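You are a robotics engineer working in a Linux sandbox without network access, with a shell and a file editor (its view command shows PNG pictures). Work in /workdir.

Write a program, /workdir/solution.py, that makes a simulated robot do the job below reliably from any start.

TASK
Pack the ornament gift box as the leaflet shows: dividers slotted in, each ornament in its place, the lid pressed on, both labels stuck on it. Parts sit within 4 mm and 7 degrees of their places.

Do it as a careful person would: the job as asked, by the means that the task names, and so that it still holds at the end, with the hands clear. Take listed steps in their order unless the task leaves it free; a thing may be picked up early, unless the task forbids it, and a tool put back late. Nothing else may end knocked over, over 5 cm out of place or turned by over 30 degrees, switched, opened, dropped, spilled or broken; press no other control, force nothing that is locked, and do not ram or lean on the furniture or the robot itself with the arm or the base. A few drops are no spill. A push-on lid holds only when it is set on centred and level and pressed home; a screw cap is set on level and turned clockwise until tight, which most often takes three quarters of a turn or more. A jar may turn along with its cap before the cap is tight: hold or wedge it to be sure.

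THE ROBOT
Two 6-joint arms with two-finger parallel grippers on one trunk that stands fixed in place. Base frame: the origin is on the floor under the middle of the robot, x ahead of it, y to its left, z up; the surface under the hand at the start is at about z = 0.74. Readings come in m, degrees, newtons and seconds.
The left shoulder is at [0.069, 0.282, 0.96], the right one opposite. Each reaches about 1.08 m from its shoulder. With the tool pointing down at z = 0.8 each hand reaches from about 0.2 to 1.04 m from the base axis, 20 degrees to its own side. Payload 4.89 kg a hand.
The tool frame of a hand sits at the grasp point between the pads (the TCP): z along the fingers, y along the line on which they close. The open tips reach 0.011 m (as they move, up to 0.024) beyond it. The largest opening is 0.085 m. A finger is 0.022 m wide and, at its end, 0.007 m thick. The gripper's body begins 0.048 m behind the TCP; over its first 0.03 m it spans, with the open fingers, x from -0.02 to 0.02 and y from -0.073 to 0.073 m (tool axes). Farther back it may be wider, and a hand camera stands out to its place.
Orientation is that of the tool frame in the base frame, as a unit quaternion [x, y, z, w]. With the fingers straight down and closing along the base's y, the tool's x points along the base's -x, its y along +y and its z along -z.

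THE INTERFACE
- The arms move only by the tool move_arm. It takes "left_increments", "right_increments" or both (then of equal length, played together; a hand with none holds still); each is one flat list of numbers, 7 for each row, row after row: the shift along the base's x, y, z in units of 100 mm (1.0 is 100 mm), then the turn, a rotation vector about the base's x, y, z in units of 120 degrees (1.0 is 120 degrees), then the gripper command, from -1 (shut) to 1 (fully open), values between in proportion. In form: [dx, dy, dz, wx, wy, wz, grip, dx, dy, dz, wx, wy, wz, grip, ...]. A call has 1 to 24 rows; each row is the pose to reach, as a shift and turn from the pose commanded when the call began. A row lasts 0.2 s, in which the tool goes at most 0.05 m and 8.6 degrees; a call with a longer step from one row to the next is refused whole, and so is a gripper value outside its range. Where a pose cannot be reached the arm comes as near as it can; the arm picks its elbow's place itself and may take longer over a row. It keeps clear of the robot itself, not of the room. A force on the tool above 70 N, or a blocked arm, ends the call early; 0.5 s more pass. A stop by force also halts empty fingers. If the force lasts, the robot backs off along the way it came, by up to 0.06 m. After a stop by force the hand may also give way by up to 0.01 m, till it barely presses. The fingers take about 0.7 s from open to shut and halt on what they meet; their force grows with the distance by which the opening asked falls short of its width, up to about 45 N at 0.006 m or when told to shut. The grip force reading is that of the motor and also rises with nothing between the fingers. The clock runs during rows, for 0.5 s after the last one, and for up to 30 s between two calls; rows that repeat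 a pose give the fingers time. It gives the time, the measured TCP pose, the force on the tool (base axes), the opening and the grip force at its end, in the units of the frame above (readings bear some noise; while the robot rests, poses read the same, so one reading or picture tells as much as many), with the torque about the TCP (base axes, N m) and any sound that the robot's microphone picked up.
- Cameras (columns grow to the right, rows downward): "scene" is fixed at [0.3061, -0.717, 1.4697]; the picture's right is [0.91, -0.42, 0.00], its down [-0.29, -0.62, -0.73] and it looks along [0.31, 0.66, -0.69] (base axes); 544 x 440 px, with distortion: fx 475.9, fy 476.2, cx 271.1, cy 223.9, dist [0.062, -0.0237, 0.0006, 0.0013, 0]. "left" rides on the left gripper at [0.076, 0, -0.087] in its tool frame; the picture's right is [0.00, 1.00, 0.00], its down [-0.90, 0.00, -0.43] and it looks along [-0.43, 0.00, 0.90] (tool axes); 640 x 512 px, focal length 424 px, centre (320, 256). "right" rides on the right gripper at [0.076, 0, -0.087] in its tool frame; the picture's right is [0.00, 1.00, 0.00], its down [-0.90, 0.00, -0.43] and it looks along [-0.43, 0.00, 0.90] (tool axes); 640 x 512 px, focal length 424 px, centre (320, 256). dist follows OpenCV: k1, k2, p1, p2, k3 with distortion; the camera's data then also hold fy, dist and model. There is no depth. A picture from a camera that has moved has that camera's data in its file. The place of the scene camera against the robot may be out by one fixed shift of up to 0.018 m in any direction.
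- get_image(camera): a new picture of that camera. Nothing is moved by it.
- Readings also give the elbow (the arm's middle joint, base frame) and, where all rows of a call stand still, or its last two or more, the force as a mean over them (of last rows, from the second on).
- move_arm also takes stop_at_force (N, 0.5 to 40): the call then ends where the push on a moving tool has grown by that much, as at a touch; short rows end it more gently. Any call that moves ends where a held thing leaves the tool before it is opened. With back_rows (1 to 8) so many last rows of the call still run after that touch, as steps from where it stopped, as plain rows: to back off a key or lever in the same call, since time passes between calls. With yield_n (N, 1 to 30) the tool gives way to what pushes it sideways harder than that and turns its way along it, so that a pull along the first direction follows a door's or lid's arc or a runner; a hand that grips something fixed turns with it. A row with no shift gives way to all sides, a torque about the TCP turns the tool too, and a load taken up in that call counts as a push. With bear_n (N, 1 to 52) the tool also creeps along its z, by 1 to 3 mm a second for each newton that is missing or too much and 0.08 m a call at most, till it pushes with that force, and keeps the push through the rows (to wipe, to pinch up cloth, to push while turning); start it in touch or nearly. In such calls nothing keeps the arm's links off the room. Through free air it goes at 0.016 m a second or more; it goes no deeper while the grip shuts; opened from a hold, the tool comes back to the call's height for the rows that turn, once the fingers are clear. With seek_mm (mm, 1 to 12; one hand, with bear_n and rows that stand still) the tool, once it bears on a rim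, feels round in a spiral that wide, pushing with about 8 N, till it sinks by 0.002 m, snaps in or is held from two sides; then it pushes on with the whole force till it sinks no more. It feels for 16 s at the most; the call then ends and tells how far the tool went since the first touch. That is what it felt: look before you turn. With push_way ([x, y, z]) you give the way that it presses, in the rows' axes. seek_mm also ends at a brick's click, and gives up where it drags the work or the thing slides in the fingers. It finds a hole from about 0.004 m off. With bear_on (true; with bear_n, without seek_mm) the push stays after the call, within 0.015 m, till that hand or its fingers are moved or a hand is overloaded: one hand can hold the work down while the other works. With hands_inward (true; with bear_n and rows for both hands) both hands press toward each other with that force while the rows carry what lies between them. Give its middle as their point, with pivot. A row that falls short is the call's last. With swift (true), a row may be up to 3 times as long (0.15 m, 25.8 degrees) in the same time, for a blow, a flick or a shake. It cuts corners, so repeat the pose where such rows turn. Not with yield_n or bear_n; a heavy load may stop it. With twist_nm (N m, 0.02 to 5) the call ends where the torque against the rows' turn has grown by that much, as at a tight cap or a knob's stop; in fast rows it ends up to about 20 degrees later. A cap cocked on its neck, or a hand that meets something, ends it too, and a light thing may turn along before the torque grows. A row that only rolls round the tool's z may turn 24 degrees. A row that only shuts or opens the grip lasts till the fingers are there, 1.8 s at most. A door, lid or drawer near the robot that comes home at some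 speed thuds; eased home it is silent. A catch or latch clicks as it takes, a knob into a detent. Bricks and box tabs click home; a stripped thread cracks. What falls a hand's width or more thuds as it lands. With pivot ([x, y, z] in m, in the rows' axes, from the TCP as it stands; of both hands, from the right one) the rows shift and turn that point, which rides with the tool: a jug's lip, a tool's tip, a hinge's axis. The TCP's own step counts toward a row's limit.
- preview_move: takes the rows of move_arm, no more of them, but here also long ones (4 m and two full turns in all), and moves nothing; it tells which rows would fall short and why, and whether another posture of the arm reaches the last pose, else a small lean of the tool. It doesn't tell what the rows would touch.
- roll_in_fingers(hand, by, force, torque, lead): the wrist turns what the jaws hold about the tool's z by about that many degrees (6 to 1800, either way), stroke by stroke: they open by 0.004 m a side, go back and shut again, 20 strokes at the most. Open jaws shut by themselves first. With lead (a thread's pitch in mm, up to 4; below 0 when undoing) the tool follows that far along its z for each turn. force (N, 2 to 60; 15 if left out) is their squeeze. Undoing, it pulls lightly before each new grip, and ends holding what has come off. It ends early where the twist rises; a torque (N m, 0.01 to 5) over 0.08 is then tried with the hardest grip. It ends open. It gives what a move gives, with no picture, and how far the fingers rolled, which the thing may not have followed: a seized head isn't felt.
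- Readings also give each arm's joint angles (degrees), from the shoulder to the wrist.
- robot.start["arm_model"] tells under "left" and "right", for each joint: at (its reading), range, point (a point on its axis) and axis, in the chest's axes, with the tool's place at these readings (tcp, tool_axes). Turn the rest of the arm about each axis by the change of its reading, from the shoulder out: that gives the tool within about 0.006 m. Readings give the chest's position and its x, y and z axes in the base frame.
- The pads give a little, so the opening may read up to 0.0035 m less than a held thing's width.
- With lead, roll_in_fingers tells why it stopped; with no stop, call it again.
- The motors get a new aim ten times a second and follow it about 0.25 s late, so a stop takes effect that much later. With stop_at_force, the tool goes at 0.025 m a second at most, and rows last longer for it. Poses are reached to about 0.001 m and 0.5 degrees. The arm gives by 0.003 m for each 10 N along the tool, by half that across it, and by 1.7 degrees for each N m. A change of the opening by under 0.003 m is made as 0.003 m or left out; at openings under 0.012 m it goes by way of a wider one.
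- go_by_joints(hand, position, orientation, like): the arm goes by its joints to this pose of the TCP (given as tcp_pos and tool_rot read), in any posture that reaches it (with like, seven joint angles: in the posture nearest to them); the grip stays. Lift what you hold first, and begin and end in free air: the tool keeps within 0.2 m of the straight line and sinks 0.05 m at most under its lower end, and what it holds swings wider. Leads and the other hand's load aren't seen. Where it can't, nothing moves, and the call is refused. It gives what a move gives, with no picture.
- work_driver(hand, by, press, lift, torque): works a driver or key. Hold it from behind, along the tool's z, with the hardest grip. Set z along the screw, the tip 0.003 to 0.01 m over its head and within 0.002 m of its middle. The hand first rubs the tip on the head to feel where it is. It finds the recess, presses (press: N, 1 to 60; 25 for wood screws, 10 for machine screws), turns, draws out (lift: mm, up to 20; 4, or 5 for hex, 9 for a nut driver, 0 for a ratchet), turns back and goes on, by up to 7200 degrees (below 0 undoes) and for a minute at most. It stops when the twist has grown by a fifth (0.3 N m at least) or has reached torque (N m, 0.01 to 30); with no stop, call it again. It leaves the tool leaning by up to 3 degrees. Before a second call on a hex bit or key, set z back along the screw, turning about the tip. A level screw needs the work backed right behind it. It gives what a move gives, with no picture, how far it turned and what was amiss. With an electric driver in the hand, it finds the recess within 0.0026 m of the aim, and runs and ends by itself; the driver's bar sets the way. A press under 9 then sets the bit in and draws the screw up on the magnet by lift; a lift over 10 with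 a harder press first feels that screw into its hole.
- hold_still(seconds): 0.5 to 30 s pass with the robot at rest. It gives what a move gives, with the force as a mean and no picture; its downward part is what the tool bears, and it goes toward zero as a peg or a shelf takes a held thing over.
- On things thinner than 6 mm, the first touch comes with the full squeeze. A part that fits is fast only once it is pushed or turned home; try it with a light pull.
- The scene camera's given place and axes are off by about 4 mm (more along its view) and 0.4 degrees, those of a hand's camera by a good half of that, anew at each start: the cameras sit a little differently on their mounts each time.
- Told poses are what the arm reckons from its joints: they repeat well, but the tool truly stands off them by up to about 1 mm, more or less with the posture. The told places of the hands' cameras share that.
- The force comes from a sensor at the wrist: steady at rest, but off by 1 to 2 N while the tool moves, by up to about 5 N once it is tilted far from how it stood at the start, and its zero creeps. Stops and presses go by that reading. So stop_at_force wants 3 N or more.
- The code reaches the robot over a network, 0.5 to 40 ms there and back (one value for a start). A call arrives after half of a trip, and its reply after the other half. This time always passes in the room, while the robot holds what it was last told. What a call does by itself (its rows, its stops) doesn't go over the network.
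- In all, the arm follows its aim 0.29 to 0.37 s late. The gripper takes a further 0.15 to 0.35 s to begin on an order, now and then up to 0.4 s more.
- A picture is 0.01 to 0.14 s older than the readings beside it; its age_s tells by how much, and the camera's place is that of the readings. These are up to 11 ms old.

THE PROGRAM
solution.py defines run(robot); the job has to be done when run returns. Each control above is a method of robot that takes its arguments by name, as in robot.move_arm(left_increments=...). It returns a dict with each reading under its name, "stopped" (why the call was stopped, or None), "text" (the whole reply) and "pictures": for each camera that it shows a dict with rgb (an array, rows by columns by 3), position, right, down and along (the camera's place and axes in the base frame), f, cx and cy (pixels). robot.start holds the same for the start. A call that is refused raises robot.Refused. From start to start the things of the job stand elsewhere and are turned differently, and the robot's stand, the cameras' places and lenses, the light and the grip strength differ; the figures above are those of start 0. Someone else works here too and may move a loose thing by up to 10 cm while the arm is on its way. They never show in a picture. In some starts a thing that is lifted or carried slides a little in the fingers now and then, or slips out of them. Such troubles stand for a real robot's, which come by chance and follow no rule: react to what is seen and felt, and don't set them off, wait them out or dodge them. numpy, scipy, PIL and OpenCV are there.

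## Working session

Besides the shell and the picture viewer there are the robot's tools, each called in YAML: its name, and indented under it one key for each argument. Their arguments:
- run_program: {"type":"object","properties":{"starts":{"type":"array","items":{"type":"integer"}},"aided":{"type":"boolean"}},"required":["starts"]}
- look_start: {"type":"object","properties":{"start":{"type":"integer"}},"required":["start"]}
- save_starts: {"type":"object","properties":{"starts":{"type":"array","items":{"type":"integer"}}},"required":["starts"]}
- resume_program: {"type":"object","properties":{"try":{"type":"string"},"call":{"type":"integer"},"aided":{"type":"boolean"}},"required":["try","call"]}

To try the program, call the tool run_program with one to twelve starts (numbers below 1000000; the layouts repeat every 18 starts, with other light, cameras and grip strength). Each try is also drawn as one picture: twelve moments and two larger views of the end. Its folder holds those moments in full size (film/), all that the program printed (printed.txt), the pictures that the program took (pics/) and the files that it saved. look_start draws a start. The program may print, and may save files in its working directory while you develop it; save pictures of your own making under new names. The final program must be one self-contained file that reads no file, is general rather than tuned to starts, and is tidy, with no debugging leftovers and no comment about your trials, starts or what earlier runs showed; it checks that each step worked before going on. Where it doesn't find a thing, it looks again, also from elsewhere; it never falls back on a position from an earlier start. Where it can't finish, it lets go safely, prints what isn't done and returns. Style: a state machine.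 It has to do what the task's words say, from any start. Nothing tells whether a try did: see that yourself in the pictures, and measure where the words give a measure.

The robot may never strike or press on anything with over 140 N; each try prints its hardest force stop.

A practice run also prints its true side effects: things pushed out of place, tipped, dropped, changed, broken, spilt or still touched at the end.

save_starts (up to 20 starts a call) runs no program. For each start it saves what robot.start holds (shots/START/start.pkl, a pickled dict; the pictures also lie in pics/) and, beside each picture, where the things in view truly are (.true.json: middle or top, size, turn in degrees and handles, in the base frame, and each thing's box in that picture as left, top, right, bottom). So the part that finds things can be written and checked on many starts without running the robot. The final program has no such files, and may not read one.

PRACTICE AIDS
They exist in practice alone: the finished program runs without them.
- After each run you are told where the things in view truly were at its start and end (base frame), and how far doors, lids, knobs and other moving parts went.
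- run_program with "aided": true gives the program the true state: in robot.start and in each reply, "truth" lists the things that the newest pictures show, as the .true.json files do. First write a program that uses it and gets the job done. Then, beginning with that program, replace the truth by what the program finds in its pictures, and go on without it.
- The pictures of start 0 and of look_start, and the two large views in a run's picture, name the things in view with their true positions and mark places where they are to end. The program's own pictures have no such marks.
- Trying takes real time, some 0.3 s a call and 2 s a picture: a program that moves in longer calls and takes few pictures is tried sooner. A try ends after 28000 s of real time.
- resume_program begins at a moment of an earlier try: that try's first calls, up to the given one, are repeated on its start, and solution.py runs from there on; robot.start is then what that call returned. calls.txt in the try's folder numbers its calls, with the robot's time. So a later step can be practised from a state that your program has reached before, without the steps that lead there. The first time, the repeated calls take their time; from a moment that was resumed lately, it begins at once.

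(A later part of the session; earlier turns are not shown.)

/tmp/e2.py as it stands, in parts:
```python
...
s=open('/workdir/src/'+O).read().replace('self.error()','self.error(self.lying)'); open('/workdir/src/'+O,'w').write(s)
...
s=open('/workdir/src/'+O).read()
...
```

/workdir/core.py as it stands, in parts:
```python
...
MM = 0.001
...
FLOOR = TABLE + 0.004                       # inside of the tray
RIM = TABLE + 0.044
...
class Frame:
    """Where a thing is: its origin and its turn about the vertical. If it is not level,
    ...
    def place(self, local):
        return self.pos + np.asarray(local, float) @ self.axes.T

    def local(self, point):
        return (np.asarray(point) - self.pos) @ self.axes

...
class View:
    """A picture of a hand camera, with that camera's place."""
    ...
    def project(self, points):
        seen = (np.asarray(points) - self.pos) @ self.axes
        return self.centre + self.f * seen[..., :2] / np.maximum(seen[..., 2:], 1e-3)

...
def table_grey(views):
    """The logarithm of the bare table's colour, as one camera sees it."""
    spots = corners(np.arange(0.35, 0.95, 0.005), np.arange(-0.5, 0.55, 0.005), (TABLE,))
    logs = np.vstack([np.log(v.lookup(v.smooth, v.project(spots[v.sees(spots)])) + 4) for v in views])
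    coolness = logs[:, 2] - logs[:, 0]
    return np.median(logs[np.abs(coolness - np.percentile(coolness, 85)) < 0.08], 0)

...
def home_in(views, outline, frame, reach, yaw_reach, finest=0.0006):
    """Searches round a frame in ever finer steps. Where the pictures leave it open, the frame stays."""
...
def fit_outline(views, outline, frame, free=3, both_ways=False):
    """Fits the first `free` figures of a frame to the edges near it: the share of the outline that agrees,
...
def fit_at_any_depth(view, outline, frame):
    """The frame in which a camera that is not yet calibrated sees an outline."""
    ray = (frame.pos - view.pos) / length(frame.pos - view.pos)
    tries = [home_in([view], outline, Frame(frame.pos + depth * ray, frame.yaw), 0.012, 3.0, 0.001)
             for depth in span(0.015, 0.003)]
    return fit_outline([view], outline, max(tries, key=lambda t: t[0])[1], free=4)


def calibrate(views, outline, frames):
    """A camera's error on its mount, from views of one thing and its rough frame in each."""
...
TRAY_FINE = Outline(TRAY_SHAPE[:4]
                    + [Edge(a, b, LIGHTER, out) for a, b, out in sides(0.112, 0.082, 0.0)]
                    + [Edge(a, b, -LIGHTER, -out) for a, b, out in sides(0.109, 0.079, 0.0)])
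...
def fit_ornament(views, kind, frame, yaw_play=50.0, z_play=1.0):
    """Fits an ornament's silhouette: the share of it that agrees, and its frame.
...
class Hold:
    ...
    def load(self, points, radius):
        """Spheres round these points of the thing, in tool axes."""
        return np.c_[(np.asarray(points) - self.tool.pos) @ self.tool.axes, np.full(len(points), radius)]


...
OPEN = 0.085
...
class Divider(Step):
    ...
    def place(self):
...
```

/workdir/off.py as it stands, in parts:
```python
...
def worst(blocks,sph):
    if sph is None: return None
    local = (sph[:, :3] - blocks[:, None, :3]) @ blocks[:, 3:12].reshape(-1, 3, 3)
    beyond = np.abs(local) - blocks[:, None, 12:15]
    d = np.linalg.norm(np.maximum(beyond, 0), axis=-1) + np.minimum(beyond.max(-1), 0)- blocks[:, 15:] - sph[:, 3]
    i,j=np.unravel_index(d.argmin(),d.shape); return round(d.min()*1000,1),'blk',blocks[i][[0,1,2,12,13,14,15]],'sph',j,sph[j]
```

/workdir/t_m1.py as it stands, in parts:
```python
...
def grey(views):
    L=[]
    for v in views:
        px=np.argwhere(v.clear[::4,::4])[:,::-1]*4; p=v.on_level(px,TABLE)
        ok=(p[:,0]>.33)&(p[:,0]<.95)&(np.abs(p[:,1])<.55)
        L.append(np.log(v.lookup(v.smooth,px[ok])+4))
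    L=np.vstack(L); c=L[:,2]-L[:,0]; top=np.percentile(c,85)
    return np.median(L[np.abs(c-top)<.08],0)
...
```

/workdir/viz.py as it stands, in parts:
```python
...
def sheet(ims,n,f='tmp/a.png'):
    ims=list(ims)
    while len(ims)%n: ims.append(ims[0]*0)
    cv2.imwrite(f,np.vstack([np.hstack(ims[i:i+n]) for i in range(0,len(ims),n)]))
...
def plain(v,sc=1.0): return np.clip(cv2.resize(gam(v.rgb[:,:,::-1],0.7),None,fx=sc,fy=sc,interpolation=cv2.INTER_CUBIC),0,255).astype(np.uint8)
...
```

run_program:
  starts: [200,201,202,203,204,205,206,207,208,209]

```text
start 200: the program ran to its end; ended at 1108 s after 561 calls; force stops 0; side effects: none; picture: runs/102_start200/film.png
truly, at the start (base frame, m): large kraft tray middle [0.46, 0.019, 0.762], turned 175.0 degrees; long divider middle [0.673, -0.016, 0.764], turned -73.0 degrees; short divider middle [0.705, -0.006, 0.764], turned -73.0 degrees; short divider middle [0.738, 0.003, 0.764], turned -73.0 degrees; red bauble middle [0.395, 0.298, 0.76], turned -24.0 degrees; red bauble middle [0.645, 0.492, 0.756], turned 125.0 degrees; gold bauble middle [0.338, 0.161, 0.76], turned -31.0 degrees; gold bauble middle [0.508, 0.212, 0.764], turned 23.0 degrees; red yarn ball middle [0.727, 0.388, 0.76], turned 85.0 degrees; red yarn ball middle [0.717, 0.463, 0.756], turned 27.0 degrees; gilded pine cone middle [0.623, 0.37, 0.759], turned 180.0 degrees; gilded pine cone middle [0.623, 0.25, 0.759], turned 0.0 degrees; berry sprig middle [0.812, 0.305, 0.754], turned -7.0 degrees; berry sprig middle [0.678, 0.248, 0.758], turned 0.0 degrees; cinnamon bundle middle [0.741, 0.188, 0.756], turned 81.0 degrees; striped price label middle [0.479, -0.235, 0.78], turned 13.0 degrees
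truly, at the end (base frame, m): large kraft tray middle [0.462, 0.016, 0.762], turned 174.0 degrees; long divider middle [0.463, 0.016, 0.762], turned 174.0 degrees; short divider middle [0.406, 0.022, 0.762], turned -96.0 degrees; short divider middle [0.52, 0.01, 0.762], turned -96.0 degrees; red bauble middle [0.371, -0.035, 0.763], turned -17.0 degrees; gold bauble middle [0.384, 0.085, 0.763], turned -63.0 degrees; gold bauble middle [0.541, -0.053, 0.763], turned 89.0 degrees; red yarn ball middle [0.38, 0.05, 0.76], turned 82.0 degrees; red yarn ball middle [0.542, -0.017, 0.76], turned 24.0 degrees; gilded pine cone middle [0.548, 0.032, 0.76], turned 83.0 degrees; gilded pine cone middle [0.376, 0.0, 0.76], turned -95.0 degrees; berry sprig middle [0.464, 0.037, 0.758], turned 84.0 degrees; cinnamon bundle middle [0.468, 0.076, 0.756], turned 174.0 degrees; berry sprig middle [0.458, -0.006, 0.758], turned -96.0 degrees; cinnamon bundle middle [0.455, -0.045, 0.756], turned 173.0 degrees; clear rosette lid middle [0.462, 0.016, 0.781], turned -6.0 degrees
The box is packed.

start 201: the program ran to its end; ended at 1084 s after 549 calls; force stops 0; side effects: none; picture: runs/102_start201/film.png
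truly, at the start (base frame, m): large kraft tray middle [0.437, -0.062, 0.762], turned 95.0 degrees; long divider middle [0.659, -0.07, 0.764], turned -90.0 degrees; short divider middle [0.693, -0.07, 0.764], turned -90.0 degrees; short divider middle [0.727, -0.07, 0.764], turned -90.0 degrees; red bauble middle [0.377, 0.151, 0.76], turned 170.0 degrees; red bauble middle [0.598, 0.032, 0.76], turned -106.0 degrees; gold bauble middle [0.73, 0.046, 0.76], turned -179.0 degrees; gold bauble middle [0.74, 0.16, 0.764], turned 3.0 degrees; red yarn ball middle [0.427, 0.336, 0.756], turned -38.0 degrees; red yarn ball middle [0.718, 0.253, 0.76], turned -147.0 degrees; gilded pine cone middle [0.623, 0.32, 0.759], turned 180.0 degrees; gilded pine cone middle [0.623, 0.2, 0.759], turned 0.0 degrees; berry sprig middle [0.654, 0.407, 0.757], turned -150.0 degrees; cinnamon bundle middle [0.79, 0.402, 0.754], turned 58.0 degrees; berry sprig middle [0.524, 0.389, 0.758], turned -22.0 degrees; cinnamon bundle middle [0.876, 0.25, 0.752], turned -34.0 degrees
truly, at the end (base frame, m): large kraft tray middle [0.437, -0.066, 0.762], turned 94.0 degrees; long divider middle [0.438, -0.065, 0.762], turned -86.0 degrees; short divider middle [0.433, -0.008, 0.762], turned -176.0 degrees; short divider middle [0.442, -0.123, 0.762], turned -175.0 degrees; red bauble middle [0.504, -0.148, 0.763], turned -40.0 degrees; red bauble middle [0.372, 0.013, 0.763], turned -144.0 degrees; gold bauble middle [0.384, -0.158, 0.763], turned -174.0 degrees; red yarn ball middle [0.419, -0.152, 0.76], turned 141.0 degrees; gilded pine cone middle [0.469, -0.149, 0.76], turned 3.0 degrees; berry sprig middle [0.46, -0.065, 0.758], turned 4.0 degrees; berry sprig middle [0.416, -0.067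, 0.758], turned -176.0 degrees; cinnamon bundle middle [0.376, -0.07, 0.756], turned -86.0 degrees; striped price label middle [0.382, -0.001, 0.786], turned -86.0 degrees; plain caution label middle [0.392, -0.137, 0.786], turned -86.0 degrees; clear rosette lid middle [0.437, -0.066, 0.781], turned -86.0 degrees; label dispenser middle [0.515, -0.273, 0.76], turned -63.0 degrees
The box is packed.

start 202: the program ran to its end; ended at 1208 s after 602 calls; force stops 0; side effects: none; picture: runs/102_start202/film.png
truly, at the start (base frame, m): large kraft tray middle [0.58, -0.016, 0.762], turned -130.0 degrees; long divider middle [0.894, -0.064, 0.764], turned -90.0 degrees; short divider middle [0.928, -0.064, 0.764], turned -90.0 degrees; short divider middle [0.962, -0.064, 0.764], turned -90.0 degrees; red bauble middle [0.552, 0.286, 0.76], turned 63.0 degrees; red bauble middle [0.726, 0.196, 0.764], turned 8.0 degrees; gold bauble middle [0.784, 0.003, 0.76], turned 159.0 degrees; gold bauble middle [0.81, 0.098, 0.76], turned -7.0 degrees; red yarn ball middle [0.557, 0.189, 0.756], turned -68.0 degrees; red yarn ball middle [0.729, 0.39, 0.76], turned 122.0 degrees; gilded pine cone middle [0.815, 0.37, 0.759], turned 178.0 degrees; gilded pine cone middle [0.811, 0.25, 0.759], turned -2.0 degrees; berry sprig middle [0.638, 0.401, 0.757], turned 46.0 degrees; cinnamon bundle middle [1.117, 0.328, 0.752], turned -97.0 degrees; berry sprig middle [1.03, 0.25, 0.754], turned 27.0 degrees; cinnamon bundle middle [0.913, 0.184, 0.756], turned -153.0 degrees
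truly, at the end (base frame, m): large kraft tray middle [0.586, -0.015, 0.762], turned -130.0 degrees; long divider middle [0.585, -0.015, 0.762], turned 50.0 degrees; short divider middle [0.622, 0.029, 0.762], turned 140.0 degrees; short divider middle [0.549, -0.059, 0.762], turned 140.0 degrees; red bauble middle [0.577, -0.12, 0.763], turned 134.0 degrees; red bauble middle [0.594, 0.09, 0.763], turned -54.0 degrees; gold bauble middle [0.686, 0.012, 0.763], turned 146.0 degrees; gold bauble middle [0.484, -0.043, 0.763], turned 146.0 degrees; red yarn ball middle [0.657, 0.032, 0.76], turned 20.0 degrees; red yarn ball middle [0.513, -0.064, 0.76], turned -5.0 degrees; gilded pine cone middle [0.551, -0.095, 0.76], turned -41.0 degrees; gilded pine cone middle [0.62, 0.066, 0.76], turned 139.0 degrees; berry sprig middle [0.568, 0.0, 0.758], turned 140.0 degrees; cinnamon bundle middle [0.632, -0.056, 0.756], turned -130.0 degrees; berry sprig middle [0.604, -0.029, 0.758], turned -40.0 degrees; cinnamon bundle middle [0.537, 0.024, 0.756], turned 50.0 degrees
the long divider: the right arm stopped in row 10 (right hand): the held thing left the tool
the second cinnamon bundle: it has slipped out of the fingers
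The box is packed.

start 203: the program ran to its end; ended at 1096 s after 571 calls; force stops 0; side effects: none; picture: runs/102_start203/film.png
truly, at the start (base frame, m): large kraft tray middle [0.637, -0.036, 0.762], turned 127.0 degrees; long divider middle [0.893, -0.009, 0.764], turned -87.0 degrees; short divider middle [0.927, -0.008, 0.764], turned -87.0 degrees; short divider middle [0.961, -0.006, 0.764], turned -87.0 degrees; red bauble middle [0.562, 0.324, 0.76], turned 161.0 degrees; red bauble middle [0.641, 0.254, 0.76], turned -29.0 degrees; gold bauble middle [0.687, 0.143, 0.764], turned 26.0 degrees; gold bauble middle [0.807, 0.116, 0.76], turned 96.0 degrees; red yarn ball middle [0.701, 0.41, 0.756], turned -96.0 degrees; red yarn ball middle [0.803, 0.25, 0.76], turned -25.0 degrees; gilded pine cone middle [0.824, 0.315, 0.759], turned 179.0 degrees; gilded pine cone middle [0.822, 0.195, 0.759], turned -1.0 degrees; berry sprig middle [1.027, 0.331, 0.754], turned -158.0 degrees; cinnamon bundle middle [0.794, 0.458, 0.752], turned -140.0 degrees; berry sprig middle [0.823, -0.094, 0.754], turned 157.0 degrees; cinnamon bundle middle [0.919, 0.284, 0.756], turned -152.0 degrees
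truly, at the end (base frame, m): large kraft tray middle [0.64, -0.034, 0.762], turned 127.0 degrees; long divider middle [0.64, -0.034, 0.762], turned 128.0 degrees; short divider middle [0.605, 0.011, 0.762], turned 38.0 degrees; short divider middle [0.675, -0.08, 0.762], turned 37.0 degrees; red bauble middle [0.74, -0.064, 0.763], turned 81.0 degrees; red bauble middle [0.54, -0.003, 0.763], turned -76.0 degrees; gold bauble middle [0.636, 0.072, 0.763], turned -36.0 degrees; gold bauble middle [0.645, -0.139, 0.763], turned 62.0 degrees; red yarn ball middle [0.671, -0.115, 0.76], turned -147.0 degrees; red yarn ball middle [0.608, 0.048, 0.76], turned -67.0 degrees; gilded pine cone middle [0.71, -0.084, 0.76], turned 36.0 degrees; gilded pine cone middle [0.569, 0.018, 0.76], turned -142.0 degrees; berry sprig middle [0.657, -0.021, 0.758], turned 37.0 degrees; cinnamon bundle middle [0.688, 0.003, 0.756], turned -52.0 degrees; berry sprig middle [0.621, -0.047, 0.758], turned -143.0 degrees; cinnamon bundle middle [0.591, -0.071, 0.756], turned 127.0 degrees
The box is packed.

start 204: the program ran to its end; ended at 1129 s after 582 calls; force stops 0; side effects: none; picture: runs/102_start204/film.png
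truly, at the start (base frame, m): large kraft tray middle [0.63, -0.041, 0.762], turned -10.0 degrees; long divider middle [0.838, -0.016, 0.764], turned -90.0 degrees; short divider middle [0.872, -0.016, 0.764], turned -90.0 degrees; short divider middle [0.906, -0.016, 0.764], turned -90.0 degrees; red bauble middle [0.571, 0.378, 0.76], turned 68.0 degrees; red bauble middle [0.657, 0.098, 0.76], turned 83.0 degrees; gold bauble middle [0.706, 0.23, 0.764], turned -105.0 degrees; gold bauble middle [0.502, 0.184, 0.76], turned -94.0 degrees; red yarn ball middle [0.761, 0.09, 0.756], turned -51.0 degrees; red yarn ball middle [0.559, 0.272, 0.756], turned -1.0 degrees; gilded pine cone middle [0.773, 0.32, 0.759], turned 180.0 degrees; gilded pine cone middle [0.773, 0.2, 0.759], turned 0.0 degrees; berry sprig middle [0.858, 0.456, 0.754], turned -62.0 degrees; cinnamon bundle middle [0.842, 0.33, 0.756], turned -92.0 degrees; berry sprig middle [0.828, 0.198, 0.758], turned 0.0 degrees; cinnamon bundle middle [0.993, 0.295, 0.752], turned 132.0 degrees
truly, at the end (base frame, m): large kraft tray middle [0.632, -0.044, 0.762], turned -11.0 degrees; long divider middle [0.633, -0.044, 0.762], turned 169.0 degrees; short divider middle [0.576, -0.034, 0.762], turned -101.0 degrees; short divider middle [0.689, -0.055, 0.762], turned -100.0 degrees; red bauble middle [0.727, -0.002, 0.763], turned 64.0 degrees; red bauble middle [0.536, -0.087, 0.763], turned 66.0 degrees; gold bauble middle [0.705, -0.12, 0.763], turned 100.0 degrees; gold bauble middle [0.558, 0.03, 0.763], turned -83.0 degrees; red yarn ball middle [0.55, -0.005, 0.76], turned -40.0 degrees; red yarn ball middle [0.708, -0.084, 0.76], turned 5.0 degrees; gilded pine cone middle [0.716, -0.036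, 0.76], turned 78.0 degrees; gilded pine cone middle [0.545, -0.053, 0.76], turned -99.0 degrees; berry sprig middle [0.637, -0.024, 0.758], turned 80.0 degrees; cinnamon bundle middle [0.62, -0.105, 0.756], turned -11.0 degrees; berry sprig middle [0.629, -0.068, 0.758], turned -100.0 degrees; cinnamon bundle middle [0.643, 0.015, 0.756], turned 170.0 degrees
The box is packed.

start 205: the program ran to its end; ended at 1045 s after 549 calls; force stops 0; side effects: none; picture: runs/102_start205/film.png
truly, at the start (base frame, m): large kraft tray middle [0.67, 0.025, 0.762], turned -90.0 degrees; long divider middle [0.794, 0.014, 0.764], turned -95.0 degrees; short divider middle [0.828, 0.011, 0.764], turned -95.0 degrees; short divider middle [0.862, 0.009, 0.764], turned -95.0 degrees; red bauble middle [0.493, 0.402, 0.76], turned -143.0 degrees; red bauble middle [0.663, 0.25, 0.766], turned -90.0 degrees; gold bauble middle [0.409, 0.154, 0.76], turned -32.0 degrees; gold bauble middle [0.643, 0.189, 0.764], turned -60.0 degrees; red yarn ball middle [0.824, 0.358, 0.76], turned 122.0 degrees; red yarn ball middle [0.831, 0.427, 0.76], turned 52.0 degrees; gilded pine cone middle [0.723, 0.37, 0.759], turned 180.0 degrees; gilded pine cone middle [0.723, 0.25, 0.759], turned 0.0 degrees; berry sprig middle [0.527, 0.071, 0.754], turned 9.0 degrees; cinnamon bundle middle [0.737, 0.506, 0.752], turned 39.0 degrees; berry sprig middle [0.817, 0.24, 0.758], turned 97.0 degrees; cinnamon bundle middle [0.994, 0.297, 0.752], turned 141.0 degrees
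truly, at the end (base frame, m): large kraft tray middle [0.672, 0.026, 0.762], turned -90.0 degrees; long divider middle [0.672, 0.025, 0.762], turned -90.0 degrees; short divider middle [0.672, 0.083, 0.762], turned -180.0 degrees; short divider middle [0.673, -0.032, 0.762], turned -180.0 degrees; red bauble middle [0.733, -0.059, 0.763], turned -40.0 degrees; red bauble middle [0.611, 0.111, 0.763], turned -170.0 degrees; gold bauble middle [0.611, -0.06, 0.763], turned 112.0 degrees; gold bauble middle [0.732, 0.111, 0.763], turned 159.0 degrees; red yarn ball middle [0.697, 0.111, 0.76], turned 26.0 degrees; red yarn ball middle [0.646, -0.058, 0.76], turned -38.0 degrees; gilded pine cone middle [0.697, -0.057, 0.76], turned -1.0 degrees; gilded pine cone middle [0.647, 0.111, 0.76], turned -178.0 degrees; berry sprig middle [0.65, 0.025, 0.758], turned -180.0 degrees; cinnamon bundle middle [0.733, 0.026, 0.756], turned -90.0 degrees; berry sprig middle [0.695, 0.025, 0.758], turned 0.0 degrees; cinnamon bundle middle [0.611, 0.026, 0.756], turned 90.0 degrees
The box is packed.

start 206: the program ran to its end; ended at 1127 s after 569 calls; force stops 0; side effects: none; picture: runs/102_start206/film.png
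truly, at the start (base frame, m): large kraft tray middle [0.662, -0.011, 0.762], turned 5.0 degrees; long divider middle [0.829, -0.058, 0.764], turned -79.0 degrees; short divider middle [0.862, -0.052, 0.764], turned -79.0 degrees; short divider middle [0.896, -0.045, 0.764], turned -79.0 degrees; red bauble middle [0.995, 0.304, 0.76], turned -84.0 degrees; red bauble middle [0.746, 0.421, 0.76], turned -143.0 degrees; gold bauble middle [0.46, 0.214, 0.76], turned 66.0 degrees; gold bauble middle [0.592, 0.231, 0.76], turned 51.0 degrees; red yarn ball middle [0.892, 0.118, 0.756], turned -155.0 degrees; red yarn ball middle [0.488, 0.34, 0.756], turned -113.0 degrees; gilded pine cone middle [0.773, 0.32, 0.759], turned 180.0 degrees; gilded pine cone middle [0.773, 0.2, 0.759], turned 0.0 degrees; berry sprig middle [0.828, 0.324, 0.758], turned 0.0 degrees; cinnamon bundle middle [1.004, 0.39, 0.752], turned 144.0 degrees; berry sprig middle [0.573, 0.432, 0.754], turned -12.0 degrees; cinnamon bundle middle [0.917, 0.214, 0.756], turned 178.0 degrees
truly, at the end (base frame, m): large kraft tray middle [0.662, -0.01, 0.762], turned 4.0 degrees; long divider middle [0.662, -0.01, 0.762], turned -176.0 degrees; short divider middle [0.719, -0.007, 0.762], turned -86.0 degrees; short divider middle [0.605, -0.014, 0.762], turned -86.0 degrees; red bauble middle [0.582, -0.075, 0.763], turned 78.0 degrees; red bauble middle [0.744, 0.056, 0.763], turned 119.0 degrees; gold bauble middle [0.57, 0.045, 0.763], turned 97.0 degrees; gold bauble middle [0.752, -0.064, 0.763], turned -102.0 degrees; red yarn ball middle [0.749, -0.028, 0.76], turned -142.0 degrees; red yarn ball middle [0.578, 0.011, 0.76], turned -88.0 degrees; gilded pine cone middle [0.582, -0.04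, 0.76], turned -85.0 degrees; gilded pine cone middle [0.743, 0.021, 0.76], turned 93.0 degrees; berry sprig middle [0.663, 0.014, 0.758], turned 94.0 degrees; cinnamon bundle middle [0.667, -0.07, 0.756], turned -176.0 degrees; berry sprig middle [0.664, -0.031, 0.758], turned -86.0 degrees; cinnamon bundle middle [0.658, 0.052, 0.756], turned -176.0 degrees
The box is packed.

start 207: the program ran to its end; ended at 1089 s after 567 calls; force stops 0; side effects: none; picture: runs/102_start207/film.png
truly, at the start (base frame, m): large kraft tray middle [0.579, -0.052, 0.762], turned 3.0 degrees; long divider middle [0.774, -0.123, 0.764], turned -108.0 degrees; short divider middle [0.806, -0.133, 0.764], turned -108.0 degrees; short divider middle [0.839, -0.143, 0.764], turned -108.0 degrees; red bauble middle [0.586, 0.366, 0.764], turned -52.0 degrees; red bauble middle [0.85, 0.432, 0.76], turned -161.0 degrees; gold bauble middle [0.624, 0.152, 0.76], turned 83.0 degrees; gold bauble middle [0.496, 0.169, 0.76], turned -129.0 degrees; red yarn ball middle [0.748, 0.091, 0.756], turned -80.0 degrees; red yarn ball middle [0.589, 0.167, 0.76], turned -90.0 degrees; gilded pine cone middle [0.723, 0.32, 0.759], turned 180.0 degrees; gilded pine cone middle [0.723, 0.2, 0.759], turned 0.0 degrees; berry sprig middle [0.914, 0.316, 0.754], turned -24.0 degrees; cinnamon bundle middle [0.787, 0.323, 0.756], turned -74.0 degrees; berry sprig middle [0.778, 0.198, 0.758], turned 0.0 degrees; cinnamon bundle middle [0.837, 0.197, 0.756], turned -90.0 degrees
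truly, at the end (base frame, m): large kraft tray middle [0.582, -0.056, 0.762], turned 2.0 degrees; long divider middle [0.583, -0.055, 0.762], turned -178.0 degrees; short divider middle [0.64, -0.053, 0.762], turned -87.0 degrees; short divider middle [0.526, -0.058, 0.762], turned -88.0 degrees; red bauble middle [0.665, 0.008, 0.763], turned -73.0 degrees; red bauble middle [0.498, -0.12, 0.763], turned -84.0 degrees; gold bauble middle [0.495, 0.002, 0.763], turned 107.0 degrees; gold bauble middle [0.67, -0.113, 0.763], turned 87.0 degrees; red yarn ball middle [0.496, -0.036, 0.76], turned -48.0 degrees; red yarn ball middle [0.668, -0.077, 0.76], turned -62.0 degrees; gilded pine cone middle [0.499, -0.084, 0.76], turned -86.0 degrees; gilded pine cone middle [0.664, -0.027, 0.76], turned 91.0 degrees; berry sprig middle [0.584, -0.079, 0.758], turned -87.0 degrees; cinnamon bundle middle [0.584, -0.118, 0.756], turned 2.0 degrees; berry sprig middle [0.582, -0.034, 0.758], turned 92.0 degrees; cinnamon bundle middle [0.578, 0.006, 0.756], turned 3.0 degrees
The box is packed.

start 208: the program ran to its end; ended at 1111 s after 583 calls; force stops 0; side effects: none; picture: runs/102_start208/film.png
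truly, at the start (base frame, m): large kraft tray middle [0.525, -0.004, 0.762], turned 124.0 degrees; long divider middle [0.814, 0.046, 0.764], turned -111.0 degrees; short divider middle [0.846, 0.034, 0.764], turned -111.0 degrees; short divider middle [0.878, 0.022, 0.764], turned -111.0 degrees; red bauble middle [0.514, 0.184, 0.76], turned -7.0 degrees; red bauble middle [0.738, -0.014, 0.76], turned 80.0 degrees; gold bauble middle [0.907, 0.21, 0.764], turned -176.0 degrees; gold bauble middle [0.729, 0.133, 0.76], turned 116.0 degrees; red yarn ball middle [0.849, 0.233, 0.76], turned 60.0 degrees; red yarn ball middle [1.006, 0.402, 0.756], turned 176.0 degrees; gilded pine cone middle [0.773, 0.37, 0.759], turned 180.0 degrees; gilded pine cone middle [0.773, 0.25, 0.759], turned 0.0 degrees; berry sprig middle [0.775, 0.462, 0.757], turned -170.0 degrees; cinnamon bundle middle [0.624, 0.433, 0.756], turned -2.0 degrees; berry sprig middle [1.003, 0.325, 0.754], turned -111.0 degrees; cinnamon bundle middle [0.926, 0.47, 0.752], turned -163.0 degrees
truly, at the end (base frame, m): large kraft tray middle [0.528, -0.004, 0.762], turned 124.0 degrees; long divider middle [0.528, -0.003, 0.762], turned -56.0 degrees; short divider middle [0.496, 0.044, 0.762], turned -147.0 degrees; short divider middle [0.56, -0.051, 0.762], turned -146.0 degrees; red bauble middle [0.431, 0.034, 0.763], turned -89.0 degrees; red bauble middle [0.626, -0.041, 0.763], turned -10.0 degrees; gold bauble middle [0.526, -0.109, 0.763], turned 128.0 degrees; gold bauble middle [0.532, 0.1, 0.763], turned 140.0 degrees; red yarn ball middle [0.502, 0.081, 0.76], turned 16.0 degrees; red yarn ball middle [0.554, -0.086, 0.76], turned 85.0 degrees; gilded pine cone middle [0.596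, -0.061, 0.76], turned 32.0 degrees; gilded pine cone middle [0.461, 0.051, 0.76], turned -145.0 degrees; berry sprig middle [0.51, -0.016, 0.758], turned -146.0 degrees; cinnamon bundle middle [0.477, -0.037, 0.756], turned -57.0 degrees; berry sprig middle [0.548, 0.008, 0.758], turned 34.0 degrees; cinnamon bundle middle [0.579, 0.03, 0.756], turned 124.0 degrees
The box is packed.

start 209: the program ran to its end; ended at 1037 s after 554 calls; force stops 0; side effects: none; picture: runs/102_start209/film.png
truly, at the start (base frame, m): large kraft tray middle [0.426, -0.063, 0.762], turned 175.0 degrees; long divider middle [0.667, -0.069, 0.764], turned -70.0 degrees; short divider middle [0.699, -0.058, 0.764], turned -70.0 degrees; short divider middle [0.731, -0.046, 0.764], turned -70.0 degrees; red bauble middle [0.413, 0.112, 0.76], turned -166.0 degrees; red bauble middle [0.532, 0.163, 0.764], turned -172.0 degrees; gold bauble middle [0.514, 0.446, 0.76], turned -75.0 degrees; gold bauble middle [0.353, 0.32, 0.76], turned 82.0 degrees; red yarn ball middle [0.532, 0.071, 0.756], turned 90.0 degrees; red yarn ball middle [0.354, 0.173, 0.756], turned -77.0 degrees; gilded pine cone middle [0.623, 0.32, 0.759], turned 180.0 degrees; gilded pine cone middle [0.623, 0.2, 0.759], turned 0.0 degrees; berry sprig middle [0.678, 0.324, 0.758], turned 0.0 degrees; cinnamon bundle middle [0.764, 0.305, 0.756], turned -137.0 degrees; berry sprig middle [0.622, 0.07, 0.754], turned -92.0 degrees; cinnamon bundle middle [0.742, 0.162, 0.756], turned 122.0 degrees
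truly, at the end (base frame, m): large kraft tray middle [0.426, -0.068, 0.762], turned 177.0 degrees; long divider middle [0.427, -0.067, 0.762], turned 177.0 degrees; short divider middle [0.37, -0.064, 0.762], turned -94.0 degrees; short divider middle [0.484, -0.071, 0.762], turned -93.0 degrees; red bauble middle [0.337, -0.123, 0.763], turned -127.0 degrees; red bauble middle [0.514, -0.012, 0.763], turned 47.0 degrees; gold bauble middle [0.508, -0.133, 0.763], turned 107.0 degrees; gold bauble middle [0.345, -0.003, 0.763], turned 91.0 degrees; red yarn ball middle [0.343, -0.04, 0.76], turned 135.0 degrees; red yarn ball middle [0.508, -0.097, 0.76], turned -33.0 degrees; gilded pine cone middle [0.512, -0.046, 0.76], turned 86.0 degrees; gilded pine cone middle [0.341, -0.085, 0.76], turned -92.0 degrees; berry sprig middle [0.427, -0.045, 0.758], turned 87.0 degrees; cinnamon bundle middle [0.43, -0.007, 0.756], turned 177.0 degrees; berry sprig middle [0.425, -0.09, 0.758], turned -94.0 degrees; cinnamon bundle middle [0.422, -0.128, 0.756], turned 176.0 degrees
The box is packed.
```

```bash
cd /workdir && cat > endcheck.py <<'E'
import sys, numpy as np
G={'R':(85.9,61.3),'G':(85.9,-61.3),'Y':(84,-24.8),'C':(83.7,24.8),'N':(0,60.4),'S':(0,21.7),'L':(0,0),'D':(57.3,0),'P':(68.3,52.2),'W':(68,-52.3),'K':(0,0)}
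wrap=lambda a,p=360:(a+p/2)%p-p/2
for line in open(sys.argv[1]):
    if not line.strip(): continue
    name,*items=line.split(); items=[(i[0],*map(float,i[1:].split(','))) for i in items]
    _,tx,ty,ta=items[0]; c,s=np.cos(np.radians(ta)),np.sin(np.radians(ta)); worst=[]; wa=0
    for k,x,y,*a in items[1:]:
        p=np.array([c*(x-tx)+s*(y-ty),-s*(x-tx)+c*(y-ty)]); g=np.array(G[k],float); sg=1 if p@g>=0 else -1
        e=np.linalg.norm(sg*p-g); an=0
        if k in 'CS': an=wrap(a[0]-90-ta-(0 if sg>0 else 180))
        elif k in 'NLPWK': an=wrap(a[0]-ta,180)
        elif k=='D': an=wrap(a[0]-90-ta,180)
        worst.append((round(e,1),k)); wa=max(wa,abs(an))
    print(name,len(items),'worst mm',*['%s%.1f'%(k,e) for e,k in sorted(worst)[::-1][:3]],'worst deg',wa)
E
cat > end102.txt <<'E'
200 T462,16,174 L463,16,174 D406,22,-96 D520,10,-96 R371,-35 G384,85 G541,-53 Y380,50 Y542,-17 C548,32,83 C376,0,-95 S464,37,84 N468,76,174 S458,-6,-96 N455,-45,173 K462,16,-6
201 T437,-66,94 L438,-65,-86 D433,-8,-176 D442,-123,-175 R504,-148 R372,13 G384,-158 Y419,-152 C469,-149,3 S460,-65,4 S416,-67,-176 N376,-70,-86 P382,-1,-86 W392,-137,-86 K437,-66,-86
202 T586,-15,-130 L585,-15,50 D622,29,140 D549,-59,140 R577,-120 R594,90 G686,12 G484,-43 Y657,32 Y513,-64 C551,-95,-41 C620,66,139 S568,0,140 N632,-56,-130 S604,-29,-40 N537,24,50
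203 T640,-34,127 L640,-34,128 D605,11,38 D675,-80,37 R740,-64 R540,-3 G636,72 G645,-139 Y671,-115 Y608,48 C710,-84,36 C569,18,-142 S657,-21,37 N688,3,-52 S621,-47,-143 N591,-71,127
204 T632,-44,-11 L633,-44,169 D576,-34,-101 D689,-55,-100 R727,-2 R536,-87 G705,-120 G558,30 Y550,-5 Y708,-84 C716,-36,78 C545,-53,-99 S637,-24,80 N620,-105,-11 S629,-68,-100 N643,15,170
205 T672,26,-90 L672,25,-90 D672,83,-180 D673,-32,-180 R733,-59 R611,111 G611,-60 G732,111 Y697,111 Y646,-58 C697,-57,-1 C647,111,-178 S650,25,-180 N733,26,-90 S695,25,0 N611,26,90
206 T662,-10,4 L662,-10,-176 D719,-7,-86 D605,-14,-86 R582,-75 R744,56 G570,45 G752,-64 Y749,-28 Y578,11 C582,-40,-85 C743,21,93 S663,14,94 N667,-70,-176 S664,-31,-86 N658,52,-176
207 T582,-56,2 L583,-55,-178 D640,-53,-87 D526,-58,-88 R665,8 R498,-120 G495,2 G670,-113 Y496,-36 Y668,-77 C499,-84,-86 C664,-27,91 S584,-79,-87 N584,-118,2 S582,-34,92 N578,6,3
208 T528,-4,124 L528,-3,-56 D496,44,-147 D560,-51,-146 R431,34 R626,-41 G526,-109 G532,100 Y502,81 Y554,-86 C596,-61,32 C461,51,-145 S510,-16,-146 N477,-37,-57 S548,8,34 N579,30,124
209 T426,-68,177 L427,-67,177 D370,-64,-94 D484,-71,-93 R337,-123 R514,-12 G508,-133 G345,-3 Y343,-40 Y508,-97 C512,-46,86 C341,-85,-92 S427,-45,87 N430,-7,177 S425,-90,-94 N422,-128,176
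E
python3 endcheck.py end102.txt; ls runs/102_start202 runs/102_start202/film; ls runs/102_start202/pics | tail -4; cat runs/102_start202/printed.txt
```

```text
200 16 worst mm S1.8 G1.4 R1.3 worst deg 1.0
201 15 worst mm R3.2 G3.0 W2.5 worst deg 1.0
202 16 worst mm N2.7 Y2.4 G2.3 worst deg 1.0
203 16 worst mm G2.3 C1.9 R1.8 worst deg 1.0
204 16 worst mm Y4.5 S2.9 G2.9 worst deg 2.0
205 16 worst mm S1.6 G1.6 C1.3 worst deg 2.0
206 16 worst mm S3.4 Y2.6 R2.6 worst deg 1.0
207 16 worst mm N2.5 Y2.2 S1.8 worst deg 2.0
208 16 worst mm R2.1 S2.0 G1.9 worst deg 2.0
209 16 worst mm C3.4 C2.0 R1.7 worst deg 1.0
runs/102_start202:
calls.txt
film
film.png
pics
printed.txt
solution.py

runs/102_start202/film:
00_0s.png
01_55s.png
02_99s.png
03_169s.png
04_215s.png
05_304s.png
06_376s.png
07_519s.png
08_644s.png
09_888s.png
10_1040s.png
11_1208s.png
623_right.json
623_right.png
652_right.json
652_right.png
the long divider: the right arm stopped in row 10 (right hand): the held thing left the tool
the second cinnamon bundle: it has slipped out of the fingers
The box is packed.
```

View /workdir/runs/102_start202/film.png

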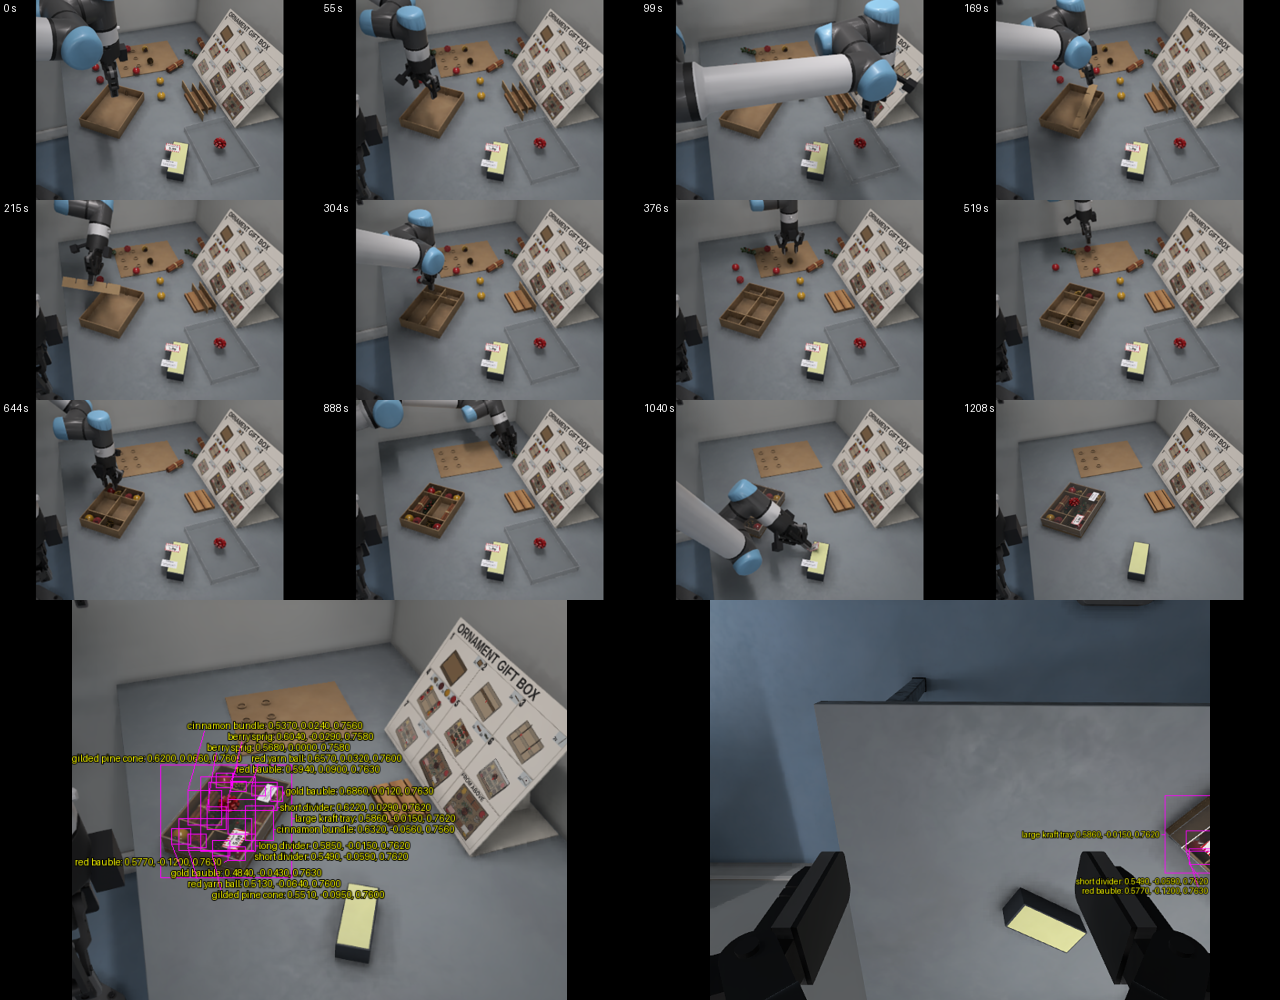

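```bash
cd /workdir && ls runs/102_start204/pics | grep png | tr '\n' ' '; echo; head -c 600 runs/102_start204/pics/$(ls runs/102_start204/pics | grep json | sed -n 30p); echo; sed -n '150,160p' runs/102_start204/calls.txt | cut -c1-200; sed -n '/^def fit_at_any_depth/,/^def find_left/p' core.py | head -60; sed -n '/def track_tray/,/def free_spots/p' src/40_bench.py
```

```text
000_left.png 000_right.png 000_scene.png 004_right.png 008_left.png 010_left.png 014_right.png 017_right.png 019_right.png 024_left.png 026_left.png 030_left.png 032_left.png 036_right.png 039_right.png 043_right.png 045_right.png 048_right.png 050_right.png 053_right.png 063_right.png 065_right.png 078_right.png 088_right.png 091_right.png 101_right.png 112_right.png 121_right.png 124_right.png 134_right.png 145_right.png 155_left.png 157_left.png 166_left.png 173_left.png 180_left.png 182_left.png 184_left.png 193_left.png 200_left.png 211_left.png 217_left.png 220_left.png 222_left.png 230_left.png 237_left.png 243_left.png 246_left.png 248_left.png 256_left.png 263_left.png 269_left.png 272_left.png 274_left.png 282_left.png 289_left.png 291_left.png 293_left.png 302_left.png 309_left.png 311_left.png 314_left.png 323_left.png 329_left.png 331_left.png 333_left.png 342_left.png 348_left.png 350_left.png 352_left.png 361_left.png 363_left.png 370_left.png 376_left.png 379_left.png 382_left.png 397_left.png 400_left.png 408_left.png 410_left.png 418_left.png 424_left.png 426_left.png 429_left.png 438_left.png 440_left.png 447_left.png 453_left.png 455_left.png 458_left.png 470_left.png 472_left.png 482_left.png 488_left.png 494_left.png 496_left.png 498_left.png 500_left.png 502_left.png 505_right.png 508_right.png 510_right.png 512_right.png 514_right.png 522_right.png 524_right.png 537_right.png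 539_right.png 548_right.png 550_right.png 555_right.png 558_right.png 587_right.png 589_right.png 594_right.png 596_right.png 601_right.png 604_right.png 633_right.png 
{"position": [0.6671, -0.1742, 0.9204], "right": [-0.9865, 0.1637, 0.0017], "down": [0.1254, 0.7489, 0.6506], "along": [0.1053, 0.6421, -0.7594], "f": 424.5, "cx": 320.0, "cy": 256.0, "age_s": 0.032}
150 305.2 s move_arm
151 307.5 s move_arm
152 307.5 s get_image
153 311.4 s move_arm
154 311.4 s get_image
155 316.2 s move_arm
156 316.2 s get_image
157 318.0 s move_arm
158 318.9 s move_arm
159 321.4 s move_arm
160 323.3 s move_arm
def fit_at_any_depth(view, outline, frame):
    """The frame in which a camera that is not yet calibrated sees an outline."""
    ray = (frame.pos - view.pos) / length(frame.pos - view.pos)
    tries = [home_in([view], outline, Frame(frame.pos + depth * ray, frame.yaw), 0.012, 3.0, 0.001)
             for depth in span(0.015, 0.003)]
    return fit_outline([view], outline, max(tries, key=lambda t: t[0])[1], free=4)


def calibrate(views, outline, frames):
    """A camera's error on its mount, from views of one thing and its rough frame in each."""
    frame, mount = Frame(at_height(frames[0].pos, RIM), frames[0].yaw), np.zeros(6)
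    for _ in range(3):
        found = [measure_edges(v, outline, f) for v, f in zip(views, frames)]

        def errors(x):
            for view in views:
                view.remount(x[:6])
            parts = [misfit(v, outline, frame.moved(x[6:]), m) for v, m in zip(views, found)]
            return np.concatenate(parts + [np.repeat(x[:6] / [6, 6, 15, 0.6, 0.6, 0.6], 16)])

        result = least_squares(errors, np.r_[mount, 0, 0, 0], loss="soft_l1", f_scale=0.3)
        mount, frame = result.x[:6], frame.moved(result.x[6:])
        errors(np.r_[mount, 0, 0, 0])
        frames = [frame] * len(views)
    return mount, frame, float(np.median(np.abs(result.fun[:-96])))


# ------------------------------------------------------------------ seeing the larger things

DIVIDER_TOP = TABLE + 0.042                 # as it stands in the rack
DIVIDER_HEIGHT = 0.036
LID_TOP = TABLE + 0.030                     # as it lies on the table
DISPENSER_TOP = TABLE + 0.040
LEAFLET_RISE = np.array([0.164, 0.0, 0.266])
LABEL_ROWS = (0.032, -0.032)                # on the dispenser: the price label and the caution label
LABEL_WIDTHS = (0.030, 0.025)
RACK = [(0.108, -0.034), (0.078, 0.0), (0.078, 0.034)]   # half length and place of each divider


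def divider_edges(half, y=0.0):
    edges = [Edge(a, b, REDDER) for a, b, _ in sides(half, 0.0015, 0.0, (0.0, y))]
    for side in (1, -1):
        face = [(side * x, y - side * 0.0015, z) for x, z in (
            (-half, 0), (-half, -DIVIDER_HEIGHT), (-0.06, -DIVIDER_HEIGHT),
            (0.06, -DIVIDER_HEIGHT), (half, -DIVIDER_HEIGHT), (half, 0))]
        edges += [Edge(face[k], face[k + 1], WARMER, (0, -side, 0)) for k in (0, 1, 3, 4)]
    return edges


def rack_outline(slots):
    """The rack with these dividers in it, as it stands out from the table."""
    edges = [Edge(a, b, WARMER) for a, b, _ in sides(0.053, 0.044, -0.032)]
    for half, y in slots:
        edges += divider_edges(half, y)[4:]
        for first, last in ((-half, -0.06), (0.06, half)):
            edges += [Edge((first, y - 0.0015, 0), (last, y - 0.0015, 0), WARMER, (0, 1, 0)),
                      Edge((last, y + 0.0015, 0), (first, y + 0.0015, 0), WARMER, (0, -1, 0))]
    return Outline(edges, 0.011)


    def track_tray(self, *views, reach=0.005):
        """Measures the tray anew; False unless the pictures show it about where it was."""
        _, frame = home_in(views, TRAY_FINE, self.tray, reach, 400 * reach)
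        share, frame = fit_outline(views, TRAY_FINE, frame, both_ways=True)
        if share > 0.3:
            self.tray = frame
        return share > 0.3

    def measure_tray(self, arm):
        """Measures the tray from straight above, with an empty hand."""
        if not self.track_tray(self.look_at(self.tray.pos, 0.28, arm, slant=10)):
            self.refind_tray(arm)

    def refind_tray(self, arm):
        """Looks for the tray round its last place, with whatever the hand holds."""
        views = []
        for pose in itertools.islice(self.viewpoints(arm, self.tray.pos, 0.36, slant=15), 0, 8, 4):
            self.travel(arm, pose, rest=2)
            views.append(arm.look())
        spots = self.tray.pos + corners(span(0.14, 0.01), span(0.14, 0.01), (0.0,))
        score, frame = scan(views, TRAY_ROUGH, spots, self.tray.yaw + span(85, 5), 0.01)
        share, frame = fit_outline(views, TRAY_FINE, home_in(views, TRAY_FINE, frame, 0.004, 2.0)[1])
        if score + share < 0.5:
            raise Trouble("the tray is not to be seen")
        self.tray = frame

    def free_spots(self):
```

```bash
cd /workdir && cat > un.py <<'E'
# offline views of an unaided run
import sys,json,glob; sys.path.insert(0,'/workdir')
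from viz import *
from PIL import Image
class Run:
    def __init__(s,d,tray):
        s.d=glob.glob('/workdir/runs/'+d)[0]+'/pics/'; s.files={int(f[-13:].split('/')[-1].split('_')[0]):f for f in sorted(glob.glob(s.d+'*.png')) if '/000_' not in f}
        s.ns=sorted(s.files); s.mount={'left':np.zeros(6),'right':np.zeros(6)}; s.grey={'left':None,'right':None}
        for h in s.mount: s.grey[h]=table_grey([s.view(n) for n in s.ns[:6] if s.hand(n)==h])
        s.tray=Frame(np.array([tray[0]*MM,tray[1]*MM,RIM]),tray[2])
        for ns in (s.ns[6:10],s.ns[10:14]):
            vs=[s.view(n) for n in ns]; sh,fr=zip(*(fit_at_any_depth(v,TRAY_FINE,s.tray) for v in vs))
            s.mount[s.hand(ns[0])],s.tray,e=calibrate(vs,TRAY_FINE,fr)
    def hand(s,n): return s.files[n].split('_')[-1][:-4]
    def view(s,n,opening=OPEN):
        P=json.load(open(s.files[n][:-3]+'json')); P['rgb']=np.array(Image.open(s.files[n]).convert('RGB')); return View(P,opening,s.mount[s.hand(n)],s.grey[s.hand(n)])
    def track(s,v,reach=.008):
        _,f=home_in([v],TRAY_FINE,s.tray,reach,400*reach); sh,f=fit_outline([v],TRAY_FINE,f,both_ways=True)
        if sh>.3: s.tray=f
        return sh
E
cat > tmp/u1.py <<'E'
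import sys; sys.path.insert(0,'/workdir')
from un import *
r=Run('102_start204',(630,-41,-10)); print(r.mount,r.tray); ims=[]
for n in (237,243,246,263,269,272,291,311,331,350,376,379,424,453,488,494,496,498,500,502):
    v=r.view(n); sh=r.track(v); o=''
    for sg in (1,-1):
        best=max((fit_ornament([v],'yarn',Frame(r.tray.place((sg*.084,-sg*y,FLOOR+.016-RIM)),0.),z_play=.01) for y in (.025,.033)),key=lambda f:f[0])
        o+=' %.2f %s'%(best[0],(r.tray.local(best[1].pos)[:2]*1000).round(1)) if best[0]>.5 else ' -'
    print(n,'%.2f'%sh,(r.tray.pos[:2]*1000).round(1),round(r.tray.yaw,1),o)
    if n in (263,269,272,502):
        c=(v.project(r.tray.place((-.084,.025,-.02)))*2).astype(int).clip(200,(1080,824)); ims.append(plain(v,2)[c[1]-200:c[1]+200,c[0]-200:c[0]+200])
sheet(ims,4)
E
python3 tmp/u1.py
```

```text
{'left': array([-2.778,  0.364,  0.696, -0.236,  0.1  ,  0.086]), 'right': array([-1.055, -1.642,  0.772, -0.201,  0.033,  0.036])} Frame(pos=array([ 0.63 , -0.041,  0.784]), yaw=np.float64(-9.76810927897203), pitch=np.float64(0.0), roll=np.float64(0.0))
237 0.92 [629.5 -46.1] -10.6  1.00 [-85.1  32. ] 1.00 [-85.1  32. ]
243 0.94 [629.6 -46. ] -10.6  1.00 [-87.5  23.3] 1.00 [-87.5  23.3]
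246 0.00 [629.6 -46. ] -10.6  - -
263 1.00 [629.2 -45.9] -10.5  1.00 [ 83.8 -34.5] 0.99 [-88.1  23.2]
269 1.00 [629.3 -45.6] -10.5  1.00 [ 82.6 -25.4] 1.00 [-87.8  23.2]
272 0.18 [629.3 -45.6] -10.5  - -
291 0.00 [629.3 -45.6] -10.5  - -
311 0.67 [629.3 -45.6] -10.5  - -
331 0.00 [629.3 -45.6] -10.5  - -
350 0.00 [629.3 -45.6] -10.5  - -
376 0.99 [629.4 -45.7] -10.5  0.79 [ 83.2 -25.4] 1.00 [-87.7  23.6]
379 0.00 [629.4 -45.7] -10.5  - -
424 0.94 [629.6 -45.7] -10.5  0.69 [ 83.5 -25.8] 1.00 [-87.8  23.2]
453 0.99 [629.6 -45.6] -10.5  0.79 [ 83.1 -25.7] 1.00 [-87.7  23.4]
488 0.96 [629.4 -45.7] -10.5  0.68 [ 83.4 -26.1] 1.00 [-87.9  23.3]
494 0.98 [629.5 -45.7] -10.5  0.65 [ 83.1 -26. ] 1.00 [-87.8  23.3]
496 0.96 [629.4 -45.6] -10.5  - 1.00 [-87.6  23.2]
498 1.00 [629.4 -45.5] -10.5  1.00 [ 82.9 -25.3] 0.92 [-87.9  23.5]
500 1.00 [629.4 -45.5] -10.5  0.59 [ 86.2 -25. ] 1.00 [-87.3  23.8]
502 0.99 [629.5 -45.6] -10.5  0.99 [ 82.4 -25.9] 1.00 [-87.5  23.4]
```

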